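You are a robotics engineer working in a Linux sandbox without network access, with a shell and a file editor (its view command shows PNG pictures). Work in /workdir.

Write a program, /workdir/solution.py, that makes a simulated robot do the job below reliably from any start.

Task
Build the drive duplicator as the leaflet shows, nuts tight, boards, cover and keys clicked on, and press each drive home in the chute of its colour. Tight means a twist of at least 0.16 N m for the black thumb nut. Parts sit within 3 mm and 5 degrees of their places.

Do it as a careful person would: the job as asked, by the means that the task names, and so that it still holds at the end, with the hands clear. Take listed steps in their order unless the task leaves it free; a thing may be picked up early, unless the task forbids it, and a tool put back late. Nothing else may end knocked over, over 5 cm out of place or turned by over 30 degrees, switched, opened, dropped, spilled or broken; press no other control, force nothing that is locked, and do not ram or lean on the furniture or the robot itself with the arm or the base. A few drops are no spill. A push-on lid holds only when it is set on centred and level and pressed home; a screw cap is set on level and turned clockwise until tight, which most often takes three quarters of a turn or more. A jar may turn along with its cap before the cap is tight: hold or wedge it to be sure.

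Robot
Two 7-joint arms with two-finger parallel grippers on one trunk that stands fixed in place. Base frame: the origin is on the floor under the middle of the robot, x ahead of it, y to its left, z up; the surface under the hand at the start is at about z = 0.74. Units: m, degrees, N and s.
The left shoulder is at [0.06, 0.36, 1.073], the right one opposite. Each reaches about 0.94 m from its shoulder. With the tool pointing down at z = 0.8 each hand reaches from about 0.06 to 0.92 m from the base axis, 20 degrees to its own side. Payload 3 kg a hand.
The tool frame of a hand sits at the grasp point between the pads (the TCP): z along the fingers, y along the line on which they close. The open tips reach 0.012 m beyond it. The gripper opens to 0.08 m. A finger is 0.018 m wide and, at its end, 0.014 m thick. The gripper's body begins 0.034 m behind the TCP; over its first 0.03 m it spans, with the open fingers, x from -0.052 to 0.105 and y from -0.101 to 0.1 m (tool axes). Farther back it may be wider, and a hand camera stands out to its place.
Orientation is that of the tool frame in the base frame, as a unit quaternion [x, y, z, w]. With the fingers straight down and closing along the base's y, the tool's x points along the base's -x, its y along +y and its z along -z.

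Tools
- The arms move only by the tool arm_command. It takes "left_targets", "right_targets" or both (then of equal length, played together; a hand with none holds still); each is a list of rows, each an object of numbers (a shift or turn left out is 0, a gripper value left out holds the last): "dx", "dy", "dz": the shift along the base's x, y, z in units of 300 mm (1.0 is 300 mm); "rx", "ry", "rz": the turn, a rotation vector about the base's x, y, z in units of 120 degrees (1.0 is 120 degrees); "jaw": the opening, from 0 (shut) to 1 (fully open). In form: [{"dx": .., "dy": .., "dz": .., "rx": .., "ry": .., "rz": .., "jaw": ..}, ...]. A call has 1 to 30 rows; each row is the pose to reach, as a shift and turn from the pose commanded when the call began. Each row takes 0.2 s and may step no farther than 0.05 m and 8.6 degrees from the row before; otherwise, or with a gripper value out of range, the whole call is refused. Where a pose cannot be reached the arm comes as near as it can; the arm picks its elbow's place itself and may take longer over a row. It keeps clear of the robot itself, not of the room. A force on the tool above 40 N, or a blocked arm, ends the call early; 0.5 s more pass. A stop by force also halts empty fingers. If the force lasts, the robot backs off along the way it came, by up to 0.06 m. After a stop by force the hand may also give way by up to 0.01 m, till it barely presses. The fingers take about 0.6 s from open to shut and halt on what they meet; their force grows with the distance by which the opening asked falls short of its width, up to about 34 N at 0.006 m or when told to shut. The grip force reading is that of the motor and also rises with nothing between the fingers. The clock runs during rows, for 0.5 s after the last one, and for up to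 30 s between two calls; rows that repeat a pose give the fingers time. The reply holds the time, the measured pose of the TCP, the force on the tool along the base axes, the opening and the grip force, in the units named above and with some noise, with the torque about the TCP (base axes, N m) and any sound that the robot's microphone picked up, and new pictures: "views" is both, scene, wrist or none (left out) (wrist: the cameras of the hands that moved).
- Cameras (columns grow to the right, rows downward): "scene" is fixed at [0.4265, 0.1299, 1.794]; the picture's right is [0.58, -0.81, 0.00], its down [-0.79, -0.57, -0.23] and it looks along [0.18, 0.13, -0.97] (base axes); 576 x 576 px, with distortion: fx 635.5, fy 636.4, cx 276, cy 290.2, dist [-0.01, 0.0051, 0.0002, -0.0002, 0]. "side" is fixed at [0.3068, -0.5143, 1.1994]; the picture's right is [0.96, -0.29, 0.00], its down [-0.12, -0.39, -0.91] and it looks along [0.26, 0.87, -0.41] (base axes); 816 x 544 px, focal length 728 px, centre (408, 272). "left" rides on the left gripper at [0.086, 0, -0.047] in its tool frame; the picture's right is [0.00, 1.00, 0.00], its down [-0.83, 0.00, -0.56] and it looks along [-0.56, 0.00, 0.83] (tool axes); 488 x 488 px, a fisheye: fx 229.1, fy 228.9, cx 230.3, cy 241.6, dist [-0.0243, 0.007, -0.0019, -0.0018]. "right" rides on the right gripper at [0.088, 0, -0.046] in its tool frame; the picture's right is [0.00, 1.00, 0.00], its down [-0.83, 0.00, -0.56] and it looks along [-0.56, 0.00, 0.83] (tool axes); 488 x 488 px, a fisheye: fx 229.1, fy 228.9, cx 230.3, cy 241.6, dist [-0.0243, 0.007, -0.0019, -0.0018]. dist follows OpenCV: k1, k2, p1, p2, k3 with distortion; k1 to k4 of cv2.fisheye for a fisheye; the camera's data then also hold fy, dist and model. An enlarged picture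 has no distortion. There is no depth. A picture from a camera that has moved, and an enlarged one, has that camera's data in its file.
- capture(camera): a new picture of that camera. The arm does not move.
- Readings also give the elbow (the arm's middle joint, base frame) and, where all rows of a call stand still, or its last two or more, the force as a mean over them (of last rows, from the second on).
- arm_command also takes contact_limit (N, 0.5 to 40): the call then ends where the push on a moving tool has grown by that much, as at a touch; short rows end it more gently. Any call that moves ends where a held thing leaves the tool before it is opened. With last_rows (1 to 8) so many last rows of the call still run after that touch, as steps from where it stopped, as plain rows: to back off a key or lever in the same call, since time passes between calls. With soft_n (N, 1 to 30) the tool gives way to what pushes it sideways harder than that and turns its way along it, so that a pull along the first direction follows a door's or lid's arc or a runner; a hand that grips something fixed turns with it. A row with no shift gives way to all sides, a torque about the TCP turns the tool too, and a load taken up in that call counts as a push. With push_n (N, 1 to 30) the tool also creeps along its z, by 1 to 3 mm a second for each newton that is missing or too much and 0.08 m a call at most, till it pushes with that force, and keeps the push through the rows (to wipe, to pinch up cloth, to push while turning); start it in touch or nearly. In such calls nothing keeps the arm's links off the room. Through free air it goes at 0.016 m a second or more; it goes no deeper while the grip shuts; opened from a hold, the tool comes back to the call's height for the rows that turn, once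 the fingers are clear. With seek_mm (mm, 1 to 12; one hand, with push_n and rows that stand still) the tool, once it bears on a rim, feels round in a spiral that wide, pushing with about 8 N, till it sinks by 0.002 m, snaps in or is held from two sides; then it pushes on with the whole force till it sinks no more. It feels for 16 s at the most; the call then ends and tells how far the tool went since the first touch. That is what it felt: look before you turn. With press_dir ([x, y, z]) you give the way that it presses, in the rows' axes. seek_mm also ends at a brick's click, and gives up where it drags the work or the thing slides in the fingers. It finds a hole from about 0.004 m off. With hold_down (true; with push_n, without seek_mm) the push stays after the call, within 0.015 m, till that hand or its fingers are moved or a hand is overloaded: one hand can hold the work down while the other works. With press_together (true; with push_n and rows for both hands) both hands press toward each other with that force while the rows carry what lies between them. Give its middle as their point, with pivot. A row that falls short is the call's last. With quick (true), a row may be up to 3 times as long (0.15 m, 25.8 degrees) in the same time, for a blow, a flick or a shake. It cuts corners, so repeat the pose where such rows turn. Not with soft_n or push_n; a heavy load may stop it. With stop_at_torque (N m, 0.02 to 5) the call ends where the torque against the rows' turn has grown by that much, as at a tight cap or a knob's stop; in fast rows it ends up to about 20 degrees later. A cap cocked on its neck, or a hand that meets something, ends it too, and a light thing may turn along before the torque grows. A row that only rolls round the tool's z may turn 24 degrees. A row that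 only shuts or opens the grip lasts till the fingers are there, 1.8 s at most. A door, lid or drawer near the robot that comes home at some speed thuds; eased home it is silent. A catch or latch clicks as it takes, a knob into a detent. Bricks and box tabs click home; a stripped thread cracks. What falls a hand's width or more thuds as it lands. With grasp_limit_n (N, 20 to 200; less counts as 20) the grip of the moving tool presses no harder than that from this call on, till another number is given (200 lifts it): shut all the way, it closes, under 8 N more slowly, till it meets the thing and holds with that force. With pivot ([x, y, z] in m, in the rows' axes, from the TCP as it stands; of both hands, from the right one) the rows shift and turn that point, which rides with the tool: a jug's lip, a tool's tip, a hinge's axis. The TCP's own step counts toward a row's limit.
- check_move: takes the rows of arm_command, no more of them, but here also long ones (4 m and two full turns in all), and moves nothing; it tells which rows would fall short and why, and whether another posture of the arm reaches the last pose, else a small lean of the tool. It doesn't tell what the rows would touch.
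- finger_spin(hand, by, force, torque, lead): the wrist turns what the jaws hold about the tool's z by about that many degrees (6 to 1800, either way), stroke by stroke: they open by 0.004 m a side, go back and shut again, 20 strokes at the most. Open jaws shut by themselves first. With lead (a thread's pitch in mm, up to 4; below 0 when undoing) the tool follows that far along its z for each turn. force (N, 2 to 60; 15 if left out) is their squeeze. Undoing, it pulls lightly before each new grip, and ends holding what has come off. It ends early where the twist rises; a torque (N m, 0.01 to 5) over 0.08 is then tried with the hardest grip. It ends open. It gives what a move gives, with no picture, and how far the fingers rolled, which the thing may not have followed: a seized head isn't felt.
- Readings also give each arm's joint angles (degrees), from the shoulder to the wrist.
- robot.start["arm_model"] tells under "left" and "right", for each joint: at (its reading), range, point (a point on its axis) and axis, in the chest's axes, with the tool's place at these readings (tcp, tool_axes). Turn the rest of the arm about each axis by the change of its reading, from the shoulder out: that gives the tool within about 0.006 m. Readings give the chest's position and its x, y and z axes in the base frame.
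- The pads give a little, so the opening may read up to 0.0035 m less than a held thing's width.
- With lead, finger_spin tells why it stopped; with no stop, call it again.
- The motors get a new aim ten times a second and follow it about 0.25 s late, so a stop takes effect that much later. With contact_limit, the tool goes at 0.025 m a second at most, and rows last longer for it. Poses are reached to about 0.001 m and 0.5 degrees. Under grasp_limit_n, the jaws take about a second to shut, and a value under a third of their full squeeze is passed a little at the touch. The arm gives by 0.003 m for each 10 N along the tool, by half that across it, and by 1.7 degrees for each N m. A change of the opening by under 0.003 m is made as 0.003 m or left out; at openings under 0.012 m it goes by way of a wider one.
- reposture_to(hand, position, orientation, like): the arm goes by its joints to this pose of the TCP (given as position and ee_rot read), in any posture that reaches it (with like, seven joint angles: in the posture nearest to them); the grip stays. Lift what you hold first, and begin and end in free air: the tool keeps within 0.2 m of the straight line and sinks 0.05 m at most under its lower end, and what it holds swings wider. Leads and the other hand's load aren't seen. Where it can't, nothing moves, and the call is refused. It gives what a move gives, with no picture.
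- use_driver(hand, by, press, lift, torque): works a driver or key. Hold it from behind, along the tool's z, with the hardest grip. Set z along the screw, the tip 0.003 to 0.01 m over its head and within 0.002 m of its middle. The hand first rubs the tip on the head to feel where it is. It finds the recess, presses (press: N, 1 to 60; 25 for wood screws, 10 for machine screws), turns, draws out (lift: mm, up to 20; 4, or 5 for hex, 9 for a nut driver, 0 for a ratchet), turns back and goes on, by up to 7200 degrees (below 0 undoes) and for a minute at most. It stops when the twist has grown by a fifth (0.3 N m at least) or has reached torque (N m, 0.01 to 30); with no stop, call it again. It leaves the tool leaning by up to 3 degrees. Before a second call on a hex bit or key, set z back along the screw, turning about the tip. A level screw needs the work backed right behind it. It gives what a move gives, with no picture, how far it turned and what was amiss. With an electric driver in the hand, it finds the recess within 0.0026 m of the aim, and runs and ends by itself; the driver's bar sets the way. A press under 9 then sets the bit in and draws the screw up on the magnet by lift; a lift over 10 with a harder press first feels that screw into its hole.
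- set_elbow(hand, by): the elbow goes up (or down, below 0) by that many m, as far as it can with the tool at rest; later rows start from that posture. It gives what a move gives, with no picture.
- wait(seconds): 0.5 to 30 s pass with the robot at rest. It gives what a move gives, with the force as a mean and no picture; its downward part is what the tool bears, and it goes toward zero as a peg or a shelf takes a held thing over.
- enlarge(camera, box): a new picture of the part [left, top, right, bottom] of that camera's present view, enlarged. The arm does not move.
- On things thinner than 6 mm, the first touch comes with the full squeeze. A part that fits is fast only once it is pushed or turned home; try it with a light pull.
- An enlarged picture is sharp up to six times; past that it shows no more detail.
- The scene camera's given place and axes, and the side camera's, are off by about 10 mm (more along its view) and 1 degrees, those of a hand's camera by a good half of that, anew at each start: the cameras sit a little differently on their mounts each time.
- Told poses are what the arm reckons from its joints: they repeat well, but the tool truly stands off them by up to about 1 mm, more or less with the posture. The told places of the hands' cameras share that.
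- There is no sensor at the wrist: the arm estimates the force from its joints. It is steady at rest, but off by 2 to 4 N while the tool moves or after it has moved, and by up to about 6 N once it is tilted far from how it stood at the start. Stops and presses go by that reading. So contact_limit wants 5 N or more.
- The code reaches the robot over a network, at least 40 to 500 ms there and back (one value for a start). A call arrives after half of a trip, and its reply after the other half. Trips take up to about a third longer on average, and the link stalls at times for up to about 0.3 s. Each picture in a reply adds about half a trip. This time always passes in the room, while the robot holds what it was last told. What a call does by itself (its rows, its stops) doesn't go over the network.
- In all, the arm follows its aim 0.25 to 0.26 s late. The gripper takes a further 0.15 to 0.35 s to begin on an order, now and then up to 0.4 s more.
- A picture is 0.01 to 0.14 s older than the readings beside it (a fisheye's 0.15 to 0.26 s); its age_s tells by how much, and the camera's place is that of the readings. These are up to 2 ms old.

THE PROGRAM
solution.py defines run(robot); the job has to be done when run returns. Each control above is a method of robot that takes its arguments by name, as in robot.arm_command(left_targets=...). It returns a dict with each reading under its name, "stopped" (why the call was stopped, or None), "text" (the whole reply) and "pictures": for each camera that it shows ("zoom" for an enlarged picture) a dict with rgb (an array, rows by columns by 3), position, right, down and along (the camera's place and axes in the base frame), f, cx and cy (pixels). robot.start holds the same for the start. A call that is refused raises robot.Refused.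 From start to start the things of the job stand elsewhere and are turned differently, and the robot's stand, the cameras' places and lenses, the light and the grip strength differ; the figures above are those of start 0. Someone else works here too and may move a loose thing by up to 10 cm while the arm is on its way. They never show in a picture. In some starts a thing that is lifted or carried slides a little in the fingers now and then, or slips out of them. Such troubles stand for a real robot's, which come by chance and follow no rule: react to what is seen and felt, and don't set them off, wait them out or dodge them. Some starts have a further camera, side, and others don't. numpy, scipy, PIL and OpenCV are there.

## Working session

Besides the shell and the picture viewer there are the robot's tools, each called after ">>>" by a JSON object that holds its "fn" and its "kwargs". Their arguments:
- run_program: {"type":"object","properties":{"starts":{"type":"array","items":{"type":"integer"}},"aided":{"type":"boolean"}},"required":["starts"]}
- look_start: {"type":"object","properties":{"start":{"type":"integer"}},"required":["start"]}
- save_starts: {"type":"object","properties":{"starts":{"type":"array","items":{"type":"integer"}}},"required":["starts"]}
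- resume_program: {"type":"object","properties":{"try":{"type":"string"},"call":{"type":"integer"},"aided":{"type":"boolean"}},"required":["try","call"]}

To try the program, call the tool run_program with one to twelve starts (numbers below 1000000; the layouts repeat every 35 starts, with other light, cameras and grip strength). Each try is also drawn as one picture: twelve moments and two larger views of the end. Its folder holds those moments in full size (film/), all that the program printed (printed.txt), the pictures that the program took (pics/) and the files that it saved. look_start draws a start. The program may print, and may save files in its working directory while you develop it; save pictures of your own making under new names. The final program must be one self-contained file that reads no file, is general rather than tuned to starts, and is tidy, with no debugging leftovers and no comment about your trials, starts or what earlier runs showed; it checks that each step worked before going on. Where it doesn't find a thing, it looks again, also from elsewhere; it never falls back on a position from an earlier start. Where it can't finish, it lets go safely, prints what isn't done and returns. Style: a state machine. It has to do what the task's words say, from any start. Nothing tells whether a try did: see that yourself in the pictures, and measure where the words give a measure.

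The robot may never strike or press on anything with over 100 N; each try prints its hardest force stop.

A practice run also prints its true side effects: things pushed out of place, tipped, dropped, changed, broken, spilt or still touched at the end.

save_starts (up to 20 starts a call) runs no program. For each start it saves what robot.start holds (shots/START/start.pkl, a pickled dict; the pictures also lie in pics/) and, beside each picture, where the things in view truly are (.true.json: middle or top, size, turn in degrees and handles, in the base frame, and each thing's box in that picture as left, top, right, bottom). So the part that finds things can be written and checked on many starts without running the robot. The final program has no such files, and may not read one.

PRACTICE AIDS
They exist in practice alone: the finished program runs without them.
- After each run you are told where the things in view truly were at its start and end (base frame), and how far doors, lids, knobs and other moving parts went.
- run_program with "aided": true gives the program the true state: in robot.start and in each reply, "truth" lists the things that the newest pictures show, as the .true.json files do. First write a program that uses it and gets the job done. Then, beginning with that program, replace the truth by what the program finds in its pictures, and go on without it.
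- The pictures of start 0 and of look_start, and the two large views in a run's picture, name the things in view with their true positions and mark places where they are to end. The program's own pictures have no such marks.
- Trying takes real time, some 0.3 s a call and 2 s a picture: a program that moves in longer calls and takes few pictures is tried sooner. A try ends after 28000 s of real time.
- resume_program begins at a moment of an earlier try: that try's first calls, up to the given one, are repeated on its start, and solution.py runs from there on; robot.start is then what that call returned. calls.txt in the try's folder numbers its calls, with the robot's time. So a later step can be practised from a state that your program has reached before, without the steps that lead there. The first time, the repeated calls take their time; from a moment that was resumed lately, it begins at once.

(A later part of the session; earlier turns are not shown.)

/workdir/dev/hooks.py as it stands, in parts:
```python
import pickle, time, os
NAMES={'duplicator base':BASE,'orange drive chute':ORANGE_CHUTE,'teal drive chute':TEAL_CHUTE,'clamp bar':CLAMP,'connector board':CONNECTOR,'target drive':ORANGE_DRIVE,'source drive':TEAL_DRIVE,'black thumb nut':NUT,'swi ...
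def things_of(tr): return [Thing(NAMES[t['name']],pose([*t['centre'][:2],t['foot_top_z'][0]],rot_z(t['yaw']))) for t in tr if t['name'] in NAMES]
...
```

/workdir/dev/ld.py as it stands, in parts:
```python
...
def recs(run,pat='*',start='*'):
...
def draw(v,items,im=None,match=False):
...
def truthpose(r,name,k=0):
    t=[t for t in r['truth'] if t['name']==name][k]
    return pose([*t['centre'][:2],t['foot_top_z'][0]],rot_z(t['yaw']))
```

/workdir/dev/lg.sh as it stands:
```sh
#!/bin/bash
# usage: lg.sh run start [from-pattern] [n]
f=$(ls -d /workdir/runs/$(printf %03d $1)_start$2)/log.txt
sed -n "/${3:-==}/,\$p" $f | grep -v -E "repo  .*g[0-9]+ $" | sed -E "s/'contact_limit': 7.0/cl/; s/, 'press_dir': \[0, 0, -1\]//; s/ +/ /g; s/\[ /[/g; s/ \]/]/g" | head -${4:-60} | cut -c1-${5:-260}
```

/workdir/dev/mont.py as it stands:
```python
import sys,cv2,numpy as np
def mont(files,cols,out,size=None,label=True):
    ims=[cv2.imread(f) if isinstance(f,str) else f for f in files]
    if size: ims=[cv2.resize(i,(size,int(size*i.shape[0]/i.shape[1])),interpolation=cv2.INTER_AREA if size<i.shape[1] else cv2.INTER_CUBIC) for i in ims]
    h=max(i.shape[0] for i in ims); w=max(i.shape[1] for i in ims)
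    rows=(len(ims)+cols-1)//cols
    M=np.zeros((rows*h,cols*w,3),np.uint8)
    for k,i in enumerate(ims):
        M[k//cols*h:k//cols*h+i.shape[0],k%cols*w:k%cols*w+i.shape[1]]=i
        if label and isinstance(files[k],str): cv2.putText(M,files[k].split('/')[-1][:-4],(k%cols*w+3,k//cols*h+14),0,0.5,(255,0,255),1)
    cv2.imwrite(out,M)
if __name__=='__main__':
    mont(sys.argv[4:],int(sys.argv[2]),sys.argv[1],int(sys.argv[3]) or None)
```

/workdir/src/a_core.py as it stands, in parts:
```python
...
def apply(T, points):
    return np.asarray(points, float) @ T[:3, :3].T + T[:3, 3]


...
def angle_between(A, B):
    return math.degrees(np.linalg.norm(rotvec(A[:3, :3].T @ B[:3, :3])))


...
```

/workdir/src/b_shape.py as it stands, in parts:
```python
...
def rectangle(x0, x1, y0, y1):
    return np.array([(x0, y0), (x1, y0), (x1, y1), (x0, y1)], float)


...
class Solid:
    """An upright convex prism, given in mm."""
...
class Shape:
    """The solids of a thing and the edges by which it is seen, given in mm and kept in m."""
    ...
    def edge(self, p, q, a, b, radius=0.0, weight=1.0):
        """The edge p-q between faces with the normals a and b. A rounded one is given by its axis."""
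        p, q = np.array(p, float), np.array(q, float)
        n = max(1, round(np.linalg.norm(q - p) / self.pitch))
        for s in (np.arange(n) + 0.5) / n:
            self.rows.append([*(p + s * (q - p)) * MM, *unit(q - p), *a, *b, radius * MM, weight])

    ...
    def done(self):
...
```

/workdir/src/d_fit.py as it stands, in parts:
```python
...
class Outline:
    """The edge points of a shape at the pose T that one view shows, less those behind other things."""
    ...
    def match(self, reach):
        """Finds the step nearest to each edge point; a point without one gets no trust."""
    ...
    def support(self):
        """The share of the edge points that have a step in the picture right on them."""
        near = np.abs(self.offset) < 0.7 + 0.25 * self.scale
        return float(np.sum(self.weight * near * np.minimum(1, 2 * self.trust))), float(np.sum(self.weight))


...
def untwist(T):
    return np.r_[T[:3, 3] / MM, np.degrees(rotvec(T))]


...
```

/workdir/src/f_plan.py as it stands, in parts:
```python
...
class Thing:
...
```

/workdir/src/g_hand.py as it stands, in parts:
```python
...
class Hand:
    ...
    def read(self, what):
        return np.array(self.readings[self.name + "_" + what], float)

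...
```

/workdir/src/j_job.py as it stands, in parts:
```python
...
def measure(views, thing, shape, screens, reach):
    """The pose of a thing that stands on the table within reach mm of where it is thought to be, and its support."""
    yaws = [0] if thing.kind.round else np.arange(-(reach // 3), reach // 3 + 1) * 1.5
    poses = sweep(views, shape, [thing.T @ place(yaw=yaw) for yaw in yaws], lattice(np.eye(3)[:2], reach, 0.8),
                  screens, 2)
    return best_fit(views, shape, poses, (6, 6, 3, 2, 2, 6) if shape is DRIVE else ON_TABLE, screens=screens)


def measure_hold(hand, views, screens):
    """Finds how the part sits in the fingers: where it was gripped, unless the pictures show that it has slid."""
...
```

```bash
cd /workdir; dev/lg.sh 20 3 "== switch" 120 | grep -v -E "^ #.*(g0 |g3[0-9] )$"
```

```text
== switch board -> switch board left cost 3.97 w 52.60 at [26. -2. 28.] z [0. 0.21 -0.98] askew 0 call 441 pic 79 t 737
 sight 0.72 0.55 true-est [-0. -0.5 0.] y-0.2 foot0.0
!! TROUBLE in align : the base is not where it was
 down 0.77 [-0.45 0.27 -0.09 0.23 0.67 0.26] true-est [-0.5 -1.1 -0.1] y0.3 foot20.0 inB [1.7 191.6 20.] y-8.0
== switch board -> switch board left cost 3.98 w 52.60 at [26. -2. 28.] z [0. 0.21 -0.98] askew 0 call 496 pic 108 t 796
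 sight 0.71 0.55 true-est [-0.2 -0.1 0.1] y-0.6 foot0.0
!! TROUBLE in align : the base is not where it was
 down 0.78 [-0.26 0.18 -0.14 -0.1 0.61 0.31] true-est [-0.2 -0.6 -0.1] y-0.0 foot20.0 inB [1.7 191.6 20.] y-8.0
== switch board -> switch board left cost 3.98 w 52.60 at [26. -2. 28.] z [0. 0.21 -0.98] askew 0 call 551 pic 137 t 854
 sight 0.72 0.60 true-est [-0.7 -0.3 0.2] y-0.2 foot0.0
!! TROUBLE in align : the base is not where it was
 down 0.78 [-0.36 0.2 -0.47 -0.16 0.42 0.41] true-est [-0.2 -0.9 -0.2] y0.3 foot20.0 inB [1.7 191.6 20.] y-8.0
== switch board -> switch board left cost 3.98 w 52.60 at [26. -2. 28.] z [0. 0.21 -0.98] askew 0 call 606 pic 166 t 916
 sight 0.71 0.55 true-est [-0.3 -0.5 0.4] y-0.5 foot0.0
!! TROUBLE in align : the base is not where it was
 down 0.77 [-0.93 0.28 -0.88 -0.12 0.27 0.49] true-est [-0.8 -0.6 -0.4] y0.6 foot20.0 inB [1.8 192.6 20.] y-7.0
== switch board -> switch board left cost 3.98 w 52.60 at [26. -2. 28.] z [0. 0.21 -0.98] askew 0 call 661 pic 195 t 976
 sight 0.72 0.58 true-est [-0.1 -1.3 0.3] y-0.4 foot0.0
!! TROUBLE in align : the base is not where it was
 down 0.75 [-1.15 0.2 -0.67 -0.48 0.23 -0.22] true-est [-1.1 -0.6 0.7] y-0.7 foot21.0 inB [1.8 192.6 21.] y-9.0
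== switch board -> switch board left cost 3.98 w 52.60 at [26. -2. 28.] z [0. 0.21 -0.98] askew 0 call 716 pic 224 t 1034
 sight 0.70 0.59 true-est [-0.5 -1. 0.3] y0.0 foot0.0
!! TROUBLE in align : the base is not where it was
 down 0.78 [-0.98 0.35 -0.85 0.32 0.12 0.22] true-est [-0.8 -0.6 -0.3] y0.0 foot21.0 inB [1.8 192.6 21.] y-9.0
== switch board -> switch board left cost 3.98 w 52.60 at [26. -2. 28.] z [0. 0.21 -0.98] askew 0 call 771 pic 253 t 1101
 sight 0.73 0.60 true-est [-0. -0.3 0.4] y0.2 foot0.0
!! TROUBLE in align : the base is not where it was
 down 0.79 [-0.83 0.27 -0.64 0.09 0.62 0.49] true-est [-0.5 -1.2 -0.2] y0.0 foot20.0 inB [1.7 191.6 20.] y-8.0
== switch board -> switch board left cost 3.98 w 52.60 at [26. -2. 28.] z [0. 0.21 -0.98] askew 0 call 826 pic 282 t 1162
 sight 0.72 0.59 true-est [0.1 -0.4 0.1] y-0.3 foot0.0
!! TROUBLE in align : the base is not where it was
```

```bash
cd /workdir; grep -n -E "==|TROUBLE|stopped|inspect|align|40" runs/020_start6/log.txt | grep -v "^[0-9]*:   #.*repo" | grep -E "==|TROUBLE|stop|inspect|align" | sed -E "s/ +/ /g" | cut -c1-230 | head -90; grep -n -i -E "40 N|force" runs/020_start1/log.txt | cut -c1-250 | head
```

```text
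1:== connector board -> front connector board left cost 1.16 w 26.00 at [ 2. 0. 15.] z [-0.21 0. -0.98] askew 0 call 0 pic 0 t 2
12: align 0.76 0.80 [-0.24 0.49 -0.15 0.03 -0.33 -0.32] true-est [ 0.2 0.8 -0.5] y-0.3 foot24.0 base true-est [ 0.7 0.9 -0.1] y0.3 foot0.0
24: inspect 0.87 [ 0.1 -0.02 -0.29 -0.39 -0.32 -0.67] true-est [0.9 0.2 0.1] y-0.0 foot10.0 inB [ 0.6 5.1 10. ] y-1.0
25:== connector board -> rear connector board left cost 2.18 w 26.00 at [ 0. 0. 14.] z [ 0. 0. -1.] askew 0 call 32 pic 11 t 32
36: align 0.85 0.70 [ 0.9 0.16 -0.27 -0.11 0.33 -0.08] true-est [ 0.1 1.1 -0.6] y-0.1 foot25.0 base true-est [ 0.7 1.2 -0.5] y0.2 foot0.0
45: inspect 0.79 [-0.09 -0.03 -0.05 -0.36 0.19 0.09] true-est [ 0.2 0.4 -0.1] y0.3 foot10.0 inB [ 0.8 48.3 10. ] y0.0
46:== orange chute -> orange chute left cost 0.29 w 35.00 at [ 0. 0. 48.] z [ 0. 0. -1.] askew 0 call 59 pic 20 t 60
57: align 0.78 0.80 [-0.61 0.3 -0.52 0.27 0.08 0.27] true-est [ 0.8 0.6 -0.4] y-0.6 foot35.0 base true-est [ 1.1 0.7 -0.3] y0.2 foot0.0
66: inspect 0.86 [ 0.34 0.01 -0.1 0.03 -0.13 -0.14] true-est [ 0.3 0.4 -0.5] y0.4 foot10.0 inB [ 0.6 4.1 10. ] y0.0
67:== teal chute -> teal chute left cost 1.85 w 4.00 at [ 0. -16. 50.] z [ 0. 0. -1.] askew 0 call 89 pic 32 t 94
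78: align 0.75 0.67 [-0.06 0.46 -0.39 0.28 -0.14 0.01] true-est [ 1.3 0.1 -2.1] y0.1 foot34.0 base true-est [ 1.4 0. -0.5] y0.4 foot0.0
85: inspect 0.87 [-0.01 -0.44 0.34 -0.38 0.07 -0.21] true-est [ 0. -0.7 -0.7] y-0.5 foot10.0 inB [ 0.8 48.3 10. ] y179.0
86:== clamp bar -> right clamp bar left cost 2.01 w 64.00 at [ 0. 0. 19.] z [ 0. 0. -1.] askew 0 call 116 pic 42 t 123
97: align 0.86 0.75 [-0.19 0.14 0.06 0.21 -0.64 0.16] true-est [ 0.2 1.1 -0.6] y0.3 foot49.0 base true-est [ 1.3 1. -1. ] y0.3 foot0.0
104: inspect 0.90 [-0.33 0.58 0.07 0.18 -0.08 -0.03] true-est [0.7 0.7 0.4] y0.3 foot11.0 inB [88. 26.8 11. ] y0.0
105:== clamp bar -> left clamp bar left cost 2.05 w 64.00 at [ 0. 0. 19.] z [ 0. 0. -1.] askew 0 call 144 pic 53 t 157
117: align 0.78 0.75 [ 0.66 0.19 -0.49 0.15 0.1 0. ] true-est [ 1. -0. -0.4] y0.1 foot50.0 base true-est [1. 0.2 0.2] y0.1 foot0.0
124: inspect 0.93 [-0.39 -0.06 0.31 -0.21 -0.07 0.43] true-est [ 0.6 0.1 -0.1] y0.1 foot11.0 inB [-87.7 27.5 11. ] y-180.0
125:== thumb nut -> right thumb nut right cost 0.28 w 23.50 at [ 0. 0. 14.] z [ 0. 0. -1.] askew 0 call 168 pic 59 t 190
138: align 0.86 0.80 [-0.63 -0.05 0.13 0.12 0.18 -0. ] true-est [-1.7 -0.2 0.1] y0.0 foot48.0 base true-est [-0.6 -0.6 0.5] y0.0 foot0.0
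154: inspect 0.79 [-0.55 0.05 1.2 -0.3 0.65 -0.01] true-est [-1.2 1.1 -0.7] y0.0 foot26.0 inB [87.5 28.3 26. ] y-75.0
155:== thumb nut -> spot right cost 7.98 w 23.50 at [-2. 0. 15.] z [ 0.14 0. -0.99] askew 0 call 282 pic 65 t 474
173:== thumb nut -> left thumb nut left cost 0.37 w 23.50 at [ 0. 0. 14.] z [ 0. 0. -1.] askew 0 call 300 pic 67 t 489
188: align 0.82 0.77 [ 0.08 0.21 0.13 0.19 -0.22 0. ] true-est [ 0.5 1.3 -0.9] y0.0 foot48.0 base true-est [-0.3 1. -0.3] y-0.8 foot0.0
205: inspect 0.88 [ 0.11 -0.69 0.95 -0.63 0.16 -0.01] true-est [ 0.7 0.3 -1. ] y0.0 foot26.0 inB [-88.3 26.9 26. ] y-75.0
206:== switch board -> switch board right cost 4.01 w 52.60 at [26. -2. 28.] z [ 0. 0.21 -0.98] askew 0 call 422 pic 73 t 778
220: align 0.81 0.75 [-0.14 -0.02 -0.1 -0.15 0.1 -0.35] true-est [-1.7 -0.1 0.5] y-0.3 foot25.0 base true-est [-1. -0.4 0.2] y-0.7 foot0.0
231: inspect 0.78 [-0.46 0.28 -0.25 0.04 -0.09 -0.4 ] true-est [-1.4 0.1 0.5] y-0.6 foot10.0 inB [ -0.1 -47.3 10. ] y0.0
232:== display -> display left cost 0.87 w 18.00 at [ 0. 0. 20.] z [ 0. 0. -1.] askew 0 call 455 pic 83 t 818
248: align 0.95 0.75 [-1.18 0.19 0.16 -0.09 0.16 0.03] true-est [0.3 1.8 0.6] y-0.1 foot34.0 base true-est [-0.1 0.6 0.1] y-0.4 foot0.0
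260: inspect 1.00 [-0.23 0.05 0.26 -0.33 0.55 0.14] true-est [ 0.5 0.9 -0.6] y-0.7 foot18.0 inB [-34.3 -46.8 18. ] y0.0
261:== cover -> spot left cost 15.42 w 39.00 at [ 0. 0. 16.] z [ 0. 0. -1.] askew 0 call 492 pic 94 t 874
278:== cover -> cover left cost 7.90 w 39.00 at [-68. 0. 16.] z [ 0.5 -0. -0.87] askew 0 call 510 pic 97 t 899
288: align 0.90 0.68 [-0.67 0.32 -0.23 0.6 0.1 -0.25] true-est [ 1.1 -0.1 -0.7] y-0.3 foot44.0 base true-est [ 0.4 -0.5 -0.4] y-0.7 foot0.0
320: inspect 0.86 [ 0.11 0.01 0.54 0.25 -0.43 -0.02] true-est [-1.9 -0. -0.4] y-0.1 foot10.0 inB [ 0.1 -47.2 10. ] y0.0
321:== white key -> white key right cost 0.72 w 15.00 at [ 0. 0. 14.] z [ 0. 0. -1.] askew 0 call 560 pic 109 t 1041
333: align 0.99 0.79 [ 0.59 -0.04 0.18 -0.16 -0.88 -0.01] true-est [-1.4 -0.1 -0.1] y0.0 foot42.0 base true-est [-1.3 -0.1 0.1] y-0.1 foot0.0
343: inspect 1.00 [-0.02 0.1 0.95 -0.21 0.53 -0. ] true-est [-1.7 -0.3 -0.5] y0.0 foot27.0 inB [ 2.1 -47. 27. ] y166.0
344:== yellow key -> yellow key left cost 0.72 w 15.00 at [ 0. 0. 14.] z [ 0. 0. -1.] askew 0 call 591 pic 120 t 1091
359: align 0.77 0.64 [-0.04 0.32 0.57 -0.17 0.51 0.26] base true-est [ 1. 0.6 -0.7] y0.3 foot0.0
361: align 0.71 0.64 [-0.24 0.2 0.86 -0.76 -0.04 0.29] base true-est [ 1.1 0.4 -0.8] y0.1 foot0.0
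372: inspect 0.79 [ 0.09 -0.1 0.63 0.05 -0.49 0.05] 
373:== red key -> red key right cost 0.73 w 15.00 at [ 0. 0. 14.] z [ 0. 0. -1.] askew 0 call 635 pic 139 t 1150
388: align 0.96 0.68 [ 0.38 -0.01 0.14 -0.11 -1.82 -0. ] true-est [-1.5 0.1 0. ] y0.0 foot43.0 base true-est [-1.4 0.1 -0.2] y-0.0 foot0.0
390: align 0.85 0.66 [ 0.39 0.09 0.09 0.55 -1.48 0.06] true-est [-1.7 0. 0.1] y0.0 foot38.0 base true-est [-1.5 -0.2 -0. ] y0.0 foot0.0
400: inspect 0.86 [-0.18 0.16 0.66 -0.3 0.06 0.03] true-est [-1.4 0.7 -0.6] y0.0 foot27.0 inB [ 25.2 -47. 27. ] y-36.0
401:== orange drive -> orange drive right cost 0.34 w 25.50 at [ 0. 0. 138.] z [ 0. 0. -1.] askew 0 call 676 pic 155 t 1209
412: align 0.72 0.72 [ 0.36 -1.02 0.27 -0.03 1.49 -0.59] true-est [-2.6 -1.3 1.4] y-0.6 foot74.0 base true-est [-2. 0.2 -0.2] y-0.1 foot0.0
414: align 0.74 0.78 [ 0.33 -1.11 0.33 -0.04 1.51 -0.46] true-est [-2.6 -1.5 2.3] y-0.6 foot70.0 base true-est [-2.1 0.2 0.1] y0.0 foot0.0
436: inspect 0.81 [ 0.7 -0.5 0.63 0.08 -0.01 -0.15] true-est [0.9 0.9 0.4] y-0.7 foot19.0 inB [-0.4 5. 19. ] y-1.0
437:== teal drive -> teal drive right cost 1.91 w 25.50 at [ 0. 0. 138.] z [ 0. 0. -1.] askew 0 call 718 pic 164 t 1271
450: align 0.85 0.69 [-0.41 -0.31 -0.12 0.32 -1.43 -0.83] true-est [-2.6 -1.8 -0.7] y-0.6 foot72.0 base true-est [-1.9 0.3 -0.1] y-0.1 foot0.0
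452: align 0.84 0.73 [-0.19 -0.4 -0.27 0.34 -1.46 -0.61] true-est [-2.8 -1.9 -1.7] y-0.8 foot66.0 base true-est [-1.9 0.1 0.4] y-0.1 foot0.0
458:!! TROUBLE in insert : the teal drive did not go into its place
478:== teal drive -> teal drive left cost 1.79 w 25.50 at [ 0. 0. 138.] z [ 0. 0. -1.] askew 0 call 790 pic 195 t 1437
493: align 0.75 0.70 [-1.27 0.66 0.32 -0.34 -1.18 -0.13] true-est [-0. 1.7 -1.1] y-0.3 foot71.0 base true-est [ 0.6 0.3 -1. ] y0.3 foot0.0
495: align 0.78 0.73 [-1.24 0.65 0.32 -0.29 -1.08 -0.13] true-est [-0.5 1.9 -1.1] y0.3 foot67.0 base true-est [ 0.4 0.1 -1.3] y0.5 foot0.0
513: inspect 0.86 [ 1.7 0.91 0.17 0.34 -0.81 -0.63] true-est [0.2 1.4 0.4] y-0.2 foot19.0 inB [-0.3 49.2 19. ] y-1.0
```

```bash
cd /workdir; cat dev/show.py dev/ld.py; ls runs/020_start3 | grep -E "p0(7[5-9]|8|9)" | tr '\n' ' '; sed -n 450,478p runs/020_start6/log.txt | sed -E "s/ +/ /g" | cut -c1-250
```

```text
exec(open('/workdir/dev/ld.py').read())
run,start=sys.argv[1:3]; size=int(sys.argv[3]); ims=[]
for n in sys.argv[4:]:
    f=glob.glob(f'/workdir/runs/{int(run):03d}_start{start}/p{int(n):03d}_*.pkl')[0]; r=pickle.load(open(f,'rb'))
    ims.append(lab(cv2.resize(bgr(cv2.imdecode(r['pic']['rgb'],1)),(size,size),interpolation=cv2.INTER_AREA),f'{n} {r["tag"]}'))
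k=max(1,1200//size); ims+=[ims[0]*0]*(-len(ims)%k if len(ims)>k else 0)
cv2.imwrite('/workdir/v/a.png',np.vstack([np.hstack(ims[i:i+k]) for i in range(0,len(ims),k)]))
import sys,glob,pickle
sys.path.insert(0,'/workdir/dev')
for _p in sorted(glob.glob('/workdir/src/*.py')):
    exec(compile(open(_p).read(),_p,'exec'))
from mont import mont
np.set_printoptions(precision=3,suppress=True,linewidth=170)
def recs(run,pat='*',start='*'):
    out=[]
    for f in sorted(glob.glob(f'/workdir/runs/{int(run):03d}_start{start}/p[0-9]*_{pat}.pkl')):
        r=pickle.load(open(f,'rb'))
        if r['pic']['rgb'].ndim<3: r['pic']['rgb']=cv2.imdecode(r['pic']['rgb'],1)
        r['v']=View(r['pic'])
        if 'fix' in r: r['v'].T=r['v'].told@r['fix']; r['v'].tool=r['tool']; r['v'].screens=[(PALM if a else FINGER,T,g) for a,T,g in r['screens']]
        r['tag']=r['tag']; r['n']=int(f.split('/')[-1][1:].split('_')[0]); out.append(r)
    return out
def bgr(v): return np.ascontiguousarray((v.rgb if hasattr(v,'rgb') else v)[...,::-1])
def lab(im,t):
    im=im.copy(); cv2.putText(im,str(t),(3,14),0,0.5,(255,0,255),1); return im
def draw(v,items,im=None,match=False):
    im=bgr(v).copy() if im is None else im
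    for shape,T,*scr in items:
        o=Outline(v,shape,T,scr[0] if scr else (),most=3000)
        if len(o.index)<1: continue
        o.match(max(2,0.5*o.scale))
        for u,f,t in zip(o.uv,o.offset,o.trust):
            ok=abs(f)<0.7+0.25*o.scale and t>0.3
            x,y=int(round(u[0])),int(round(u[1]))
            im[y:y+1,x:x+1]=(255,0,255) if ok else (0,255,255)
    return im
def ortho(v,T,x0,x1,y0,y1,z,res,grid=5,plane='xy'):
    xs=np.arange(x0,x1,res);ys=np.arange(y1,y0,-res);X,Y=np.meshgrid(xs,ys);Z=np.full(X.shape,z)
    G=np.stack({'xy':[X,Y,Z],'xz':[X,Z,Y],'yz':[Z,X,Y]}[plane],-1)*MM
    uv=v.project(apply(T,G)).astype(np.float32)
    im=cv2.remap(bgr(v),uv[...,0],uv[...,1],cv2.INTER_CUBIC)
    im=(255*(im/255.)**0.75).astype(np.uint8)
    if grid:
        for x in np.arange(math.ceil(x0/grid)*grid,x1,grid):
            for y in np.arange(math.ceil(y0/grid)*grid,y1,grid):
                cv2.drawMarker(im,(int(round((x-x0)/res)),int(round((y1-y)/res))),(255,0,255),cv2.MARKER_CROSS,3)
            if x%(2*grid)==0: cv2.putText(im,'%g'%x,(int((x-x0)/res)-8,im.shape[0]-3),0,0.4,(255,0,255),1)
        for y in np.arange(math.ceil(y0/grid)*grid,y1,grid): cv2.putText(im,'%g'%y,(0,int((y1-y)/res)+4),0,0.4,(255,0,255),1)
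    return im
def truthpose(r,name,k=0):
    t=[t for t in r['truth'] if t['name']==name][k]
    return pose([*t['centre'][:2],t['foot_top_z'][0]],rot_z(t['yaw']))
p075_align.pkl p076_align.pkl p077_inspect.pkl p078_inspect.pkl p079_sight.pkl p080_align.pkl p081_align.pkl p082_align.pkl p083_align.pkl p084_align.pkl p085_align.pkl p086_recover.pkl p087_recover.pkl p088_recover.pkl p089_recover.pkl p090_recover.pkl p091_recover.pkl p092_recover.pkl p093_recover.pkl p094_recover.pkl p095_recover.pkl p096_recover.pkl p097_recover.pkl p098_recover.pkl p099_recover.pkl  align 0.85 0.69 [-0.41 -0.31 -0.12 0.32 -1.43 -0.83] true-est [-2.6 -1.8 -0.7] y-0.6 foot72.0 base true-est [-1.9 0.3 -0.1] y-0.1 foot0.0
 #736 1114.4 r arm_ [638.8 114.4 946.4] F [-0.3 -1. -5. ] w26.2 g37 
 align 0.84 0.73 [-0.19 -0.4 -0.27 0.34 -1.46 -0.61] true-est [-2.8 -1.9 -1.7] y-0.8 foot66.0 base true-est [-1.9 0.1 0.4] y-0.1 foot0.0
 #742 1119.7 r arm_ [638.8 114.1 945.5] F [ 0.4 -1.1 -5.5] w26.2 g36 
 #743 1121.3 r arm_ {'contact_limit': 7.0} [638.9 115.1 938.7] F [ 0.9 -1.1 -3.5] w26.2 g36 
 touch 43.75 true-est [-2.1 -2.6 -2.2] y-0.2 foot59.0 inB [ 1.8 48.3 59. ] y0.0
 #745 1139.7 r arm_ {'push_n': 10, 'press_dir': [0, 0, -1], 'seek_mm': 4} [638.2 113. 933.9] F [5.3 2.4 2.3] w26.2 g37 the right tool went since the first touch: [-0.001, -0.0022, -0.0047]
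 seek 38.77 true-est [-2.2 -9.4 -6.2] y-0.3 foot50.0 inB [10.8 48.1 50. ] y1.0
!! TROUBLE in insert : the teal drive did not go into its place
 #748 1143.9 r arm_ [637.2 112.9 987.3] F [ 0.1 -1.2 -6.4] w26.2 g37 
 #749 1145.3 r repo [ 637.6 113.3 1050.2] F [ 0.2 -0.3 -6.2] w26.2 g38 
 #750 1148.6 r repo [ 508.4 -84.5 1093.7] F [ 0.9 -0.6 -4.2] w26.2 g37 
 #751 1150.6 r repo [ 378.7 -282.6 1136.9] F [ 1.3 0.7 -5.8] w26.2 g37 
 #752 1152.7 r repo [ 249.6 -480. 1179.7] F [ 0.8 0. -5.7] w26.2 g37 
 #753 1155.3 l repo [ 413.2 256.8 1143.3] F [ 1.1 -0.2 -0.1] w40.1 g0 
 #754 1158.5 l repo [ 576.3 135. 1065.8] F [-0.3 -0.5 0.7] w40.1 g0 
 #755 1159.7 l arm_ [ 576.2 134.9 1065.7] F [-0.5 -0.4 0.6] w79.9 g0 
 #767 1168.6 l repo [ 597.5 10.6 1065.8] F [ 0.1 -1. -1. ] w79.9 g0 
 #779 1183.2 l repo [ 423.7 195.5 1143.1] F [ 0.2 -0.2 -0.3] w79.9 g0 
 #780 1185.3 l repo [ 249.9 379.6 1220.5] F [ 1.1 -0.8 -0.6] w79.9 g0 
 #781 1187.7 r repo [ 318.7 -289.4 1039.2] F [-0.2 -1.1 -5.5] w26.2 g37 
 #782 1190.7 r repo [ 386.7 -100.4 897.8] F [ 0.4 -0.2 -6. ] w26.2 g37 
 down 0.78 [-0.58 -0.52 0.23 0.25 5.3 -0.63] true-est [-2.8 -1.5 -6.6] y-1.1 foot14.0 inB [ 242.5 -190.6 14. ] y-41.0
 #786 1193.6 r arm_ [386.5 -99.2 893.1] F [ 0. -0.5 -6.2] w26.2 g37 
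 #787 1195.5 r arm_ {'contact_limit': 7.0} [386.6 -99.8 879.7] F [ 0.2 -0.7 -6.1] w26.2 g37 
 #788 1196.7 r arm_ [386.7 -99.7 879.8] F [ 0.2 -0.7 -0.5] w36.0 g0 
 #789 1197.6 r arm_ [ 385.9 -100.1 883.7] F [-0.3 -0.8 -0.9] w36.0 g0 
 #790 1198.7 r arm_ [ 386. -100.3 938.7] F [ 0.2 0. -0.3] w36.0 g0 
== teal drive -> teal drive left cost 1.79 w 25.50 at [ 0. 0. 138.] z [ 0. 0. -1.] askew 0 call 790 pic 195 t 1437
```

```bash
cd /workdir; python3 dev/show.py 20 3 400 80 81 82 83 84 85
```

```text
(no output)
```

View /workdir/v/a.png

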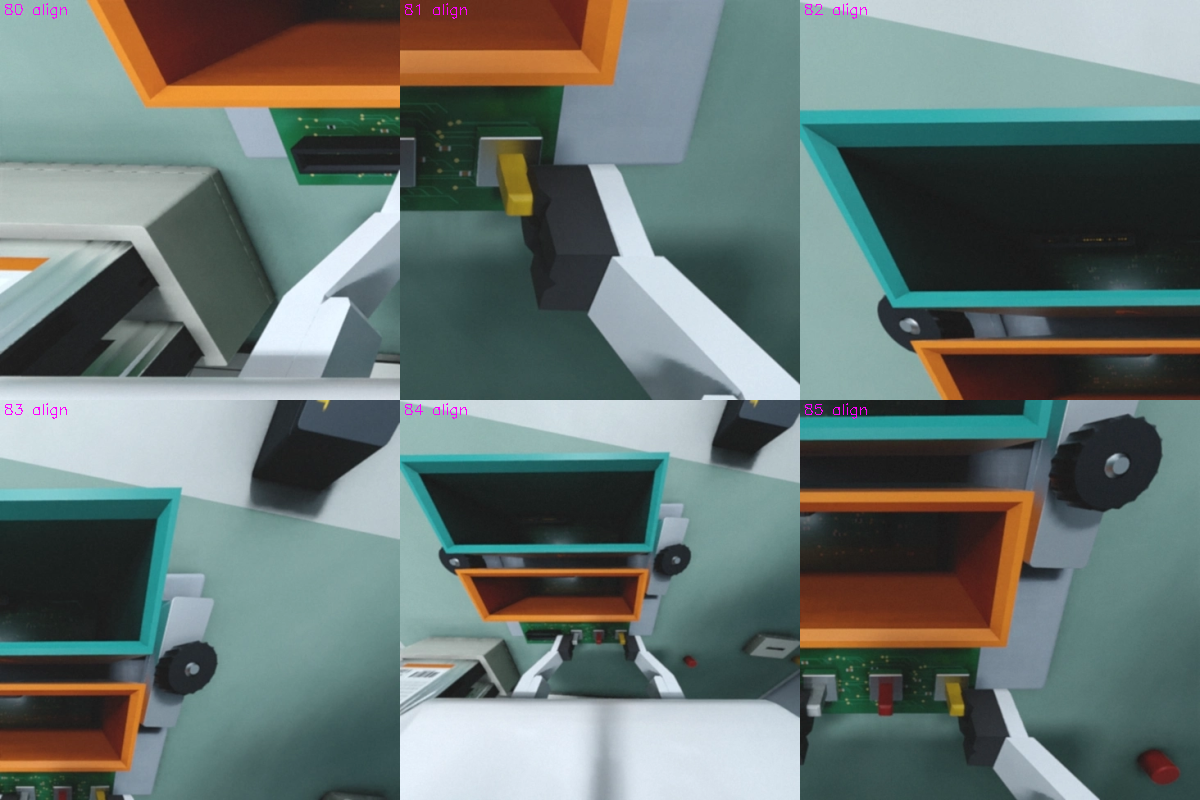

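```bash
cd /workdir; cat > dev/t30.py <<'E'
exec(open('/workdir/dev/ld.py').read())
R={r['n']:r for r in recs(20,'align',3) if 80<=r['n']<=85}
views=[R[n]['v'] for n in range(80,86)]
B=truthpose(R[80],'duplicator base'); B[2,3]=TABLE
asm=Shape(); asm.add(BASE.shape,np.eye(4))
for step in LEAFLET[:4]:
    for s in step: asm.add(s.kind.shape,s.T,0.4)
asm.done()
held=truthpose(R[80],'switch board')
th=Thing(BASE,B)
for reach in (4,15):
    T,sup=measure(views,th,asm,[(SWITCH.shape,held,MM)],reach); print(sup,untwist(inv(B)@T))
for v in views:
    o=Outline(v,asm,T,[(SWITCH.shape,held,MM)]); o.match(max(2,.5*o.scale)); print(len(o.index),o.scale,o.support())
ims=[cv2.resize(draw(v,[(asm,T,[(SWITCH.shape,held,MM)])]),(600,600)) for v in views]
print([v.size for v in views])
cv2.imwrite('v/a.png',np.vstack([np.hstack(ims[:2]),np.hstack(ims[2:6:3])]))
E
python3 dev/t30.py
```

```text
0.5441687869345747 [ 1.676 -0.78   0.423  0.053 -0.165 -0.23 ]
0.5441687869345747 [ 1.676 -0.78   0.423  0.053 -0.165 -0.23 ]
127 3.927552513607787 (36.399999999999984, 51.9)
60 9.204783332912047 (23.79999999999999, 25.79999999999999)
420 2.1520563536982555 (79.19779623150825, 163.4)
420 1.8326554655347582 (84.55796155929565, 163.2)
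420 1.0922993611801664 (83.06480023264885, 163.9)
420 3.2804657965707493 (89.89615516662597, 161.2)
[array([488, 488]), array([488, 488]), array([488, 488]), array([488, 488]), array([488, 488]), array([488, 488])]
```

View /workdir/v/a.png

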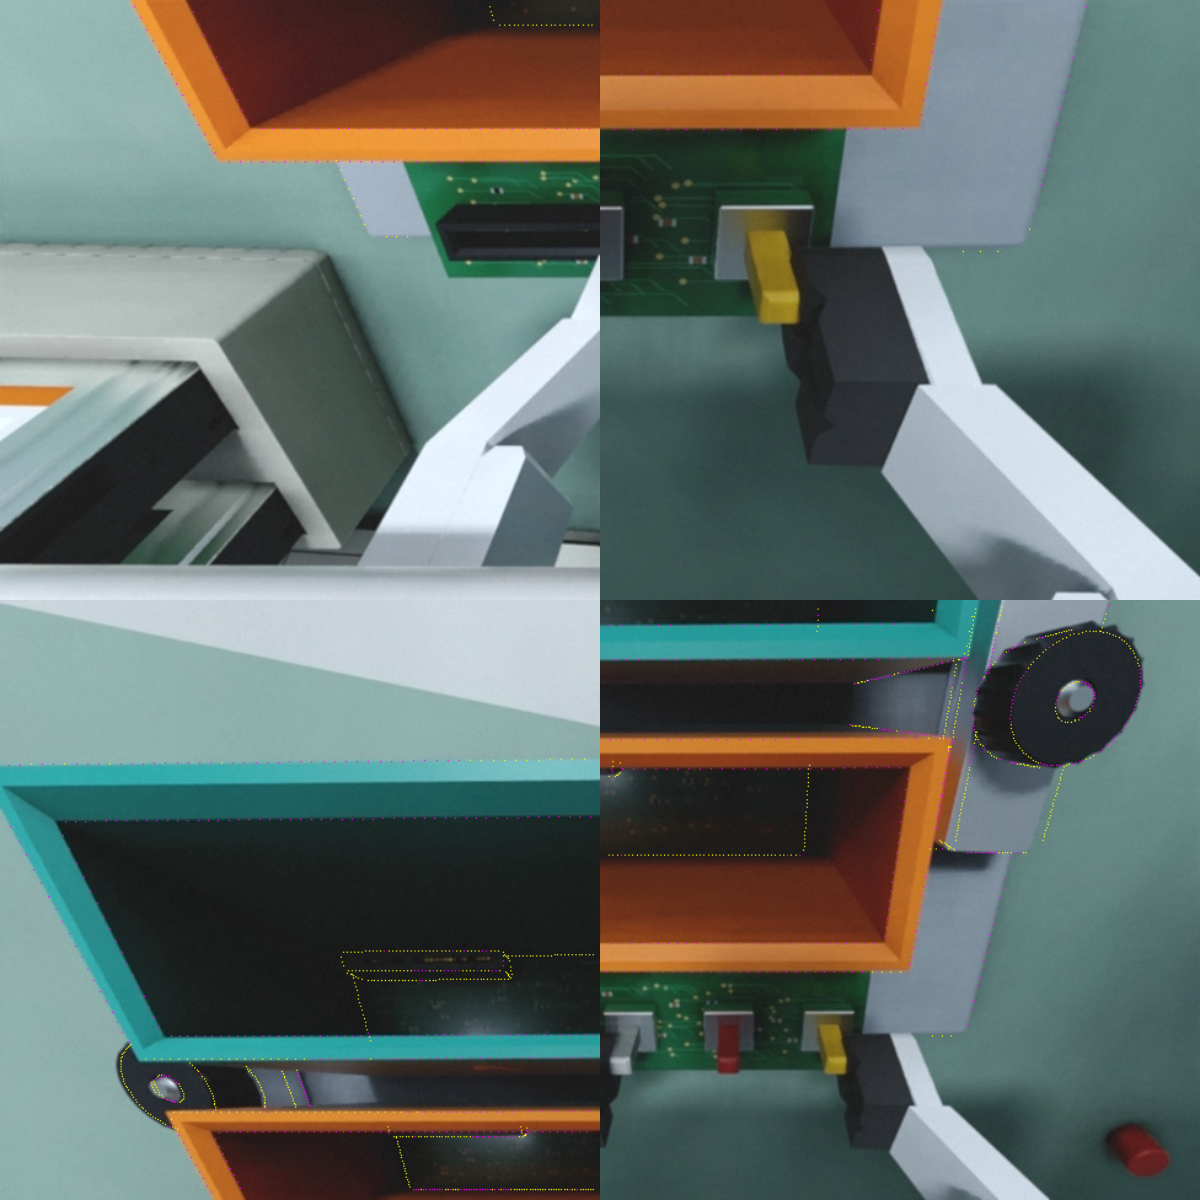

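```bash
cd /workdir; ls runs/020_start6 | grep -E "p1(6|7)" | tr '\n' ' '; python3 dev/show.py 20 6 400 165 166 167 168 169 170
```

```text
p160_align.pkl p161_align.pkl p162_inspect.pkl p163_inspect.pkl p164_sight.pkl p165_align.pkl p166_align.pkl p167_align.pkl p168_align.pkl p169_align.pkl p170_align.pkl p171_align.pkl p172_align.pkl p173_recover.pkl p174_recover.pkl p175_recover.pkl p176_recover.pkl p177_recover.pkl p178_recover.pkl p179_recover.pkl 
```

View /workdir/v/a.png

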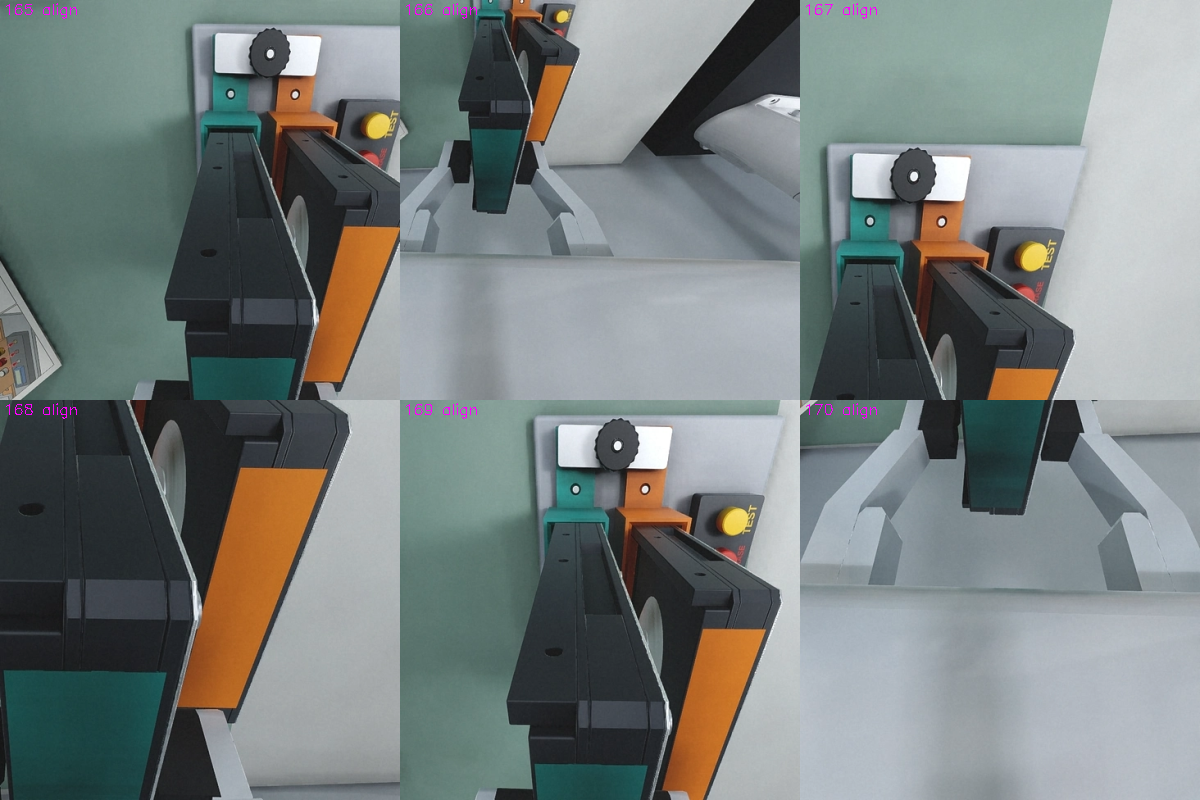

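```bash
cd /workdir; cat > dev/t31.py <<'E'
exec(open('/workdir/dev/ld.py').read())
def ds(w,th=12.5):
    s = Shape(1.5)
    s.box(-50.8, 50.8, -th, th, 0, 144.2, top=0, sides=0.4)
    s.solids.append(Solid(rectangle(-44, 44, -10, 10), 144.2, 147))
    s.rim(rectangle(-40.2, 40.2, -9.3, 9.3), 147)
    s.edge((-45, -12.3, 144.2), (45, -12.3, 144.2), UP, (0, -1, 0), weight=0.5)
    for side in (-1, 1):
        s.edge((side * 50.6, -9, 144.2), (side * 50.6, 1, 144.2), UP, (side, 0, 0))
        if w: s.edge((side * 50.8, -11, 0), (side * 50.8, 11, 0), -UP, (side, 0, 0),weight=w)
    return s.done()
class H: pass
ims=[]
for st,ns,name,flip in ((6,range(169,173),'source drive',0),(6,range(159,162),'target drive',0)):
    R=[r for r in recs(20,'align',st) if r['n'] in ns]
    views=[r['v'] for r in R]
    t=[t for t in R[0]['truth'] if t['name']==name][0]; print(t)
    T0=truthpose(R[0],name); tool=views[0].tool
    g=min(DRIVE_GRIPS,key=lambda g:angle_between(inv(g.T),inv(tool)@T0)+100*np.linalg.norm((inv(g.T)-inv(tool)@T0)[:3,3]))
    for w,th in ((0,12.5),(3,12.5),(3,13)):
        h=H(); h.thing=H(); h.thing.kind=H(); h.thing.kind.shape=sh=ds(w,th); h.grip=g; h.hold=inv(g.T)
        s=measure_hold(h,views,[])
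        T=tool@h.hold
        print(w,th,round(s,2),untwist(h.hold@g.T),'centre',(np.array(t['centre'])-apply(T,[0,0,.0735]))/MM,'foot',T[:3,3]/MM)
    ims+=[cv2.resize(draw(v,[(sh,T)]),(600,600)) for v in (views[0],views[-1])]
cv2.imwrite('v/a.png',np.vstack([np.hstack(ims[:2]),np.hstack(ims[2:4])]))
E
python3 dev/t31.py
```

```text
{'name': 'source drive', 'centre': [0.638, 0.112, 0.881], 'size': [0.102, 0.026, 0.147], 'yaw': -96.0, 'tilt': 1, 'foot_top_z': [0.806, 0.955]}
0 12.5 0.8 [-0.145 -0.758 -0.326  0.494 -1.418 -0.008] centre [-3.343 -1.722 -0.217] foot [641.665 113.674 807.718]
3 12.5 0.8 [ 0.404 -0.442  0.434 -0.148  0.04  -0.373] centre [-2.083  0.37   0.505] foot [639.396 109.806 807.021]
3 13 0.76 [ 0.451 -0.39   0.389 -0.204  0.023  0.125] centre [-1.966  0.385  0.459] foot [639.209 109.82  807.067]
{'name': 'target drive', 'centre': [0.595, 0.116, 0.884], 'size': [0.102, 0.026, 0.147], 'yaw': -96.0, 'tilt': 0, 'foot_top_z': [0.81, 0.958]}
0 12.5 0.74 [ 0.356 -1.189  0.132 -0.049  1.483 -0.378] centre [-2.713 -1.502  2.582] foot [597.779 117.187 807.918]
3 12.5 0.76 [ 1.01  -1.011  0.01  -0.048  1.926 -0.265] centre [-2.419 -0.37   2.471] foot [597.429 115.489 808.035]
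3 13 0.78 [ 2.099  0.013 -1.315 -0.377  2.474 -0.535] centre [-0.862  1.217  1.161] foot [595.389 113.243 809.357]
```

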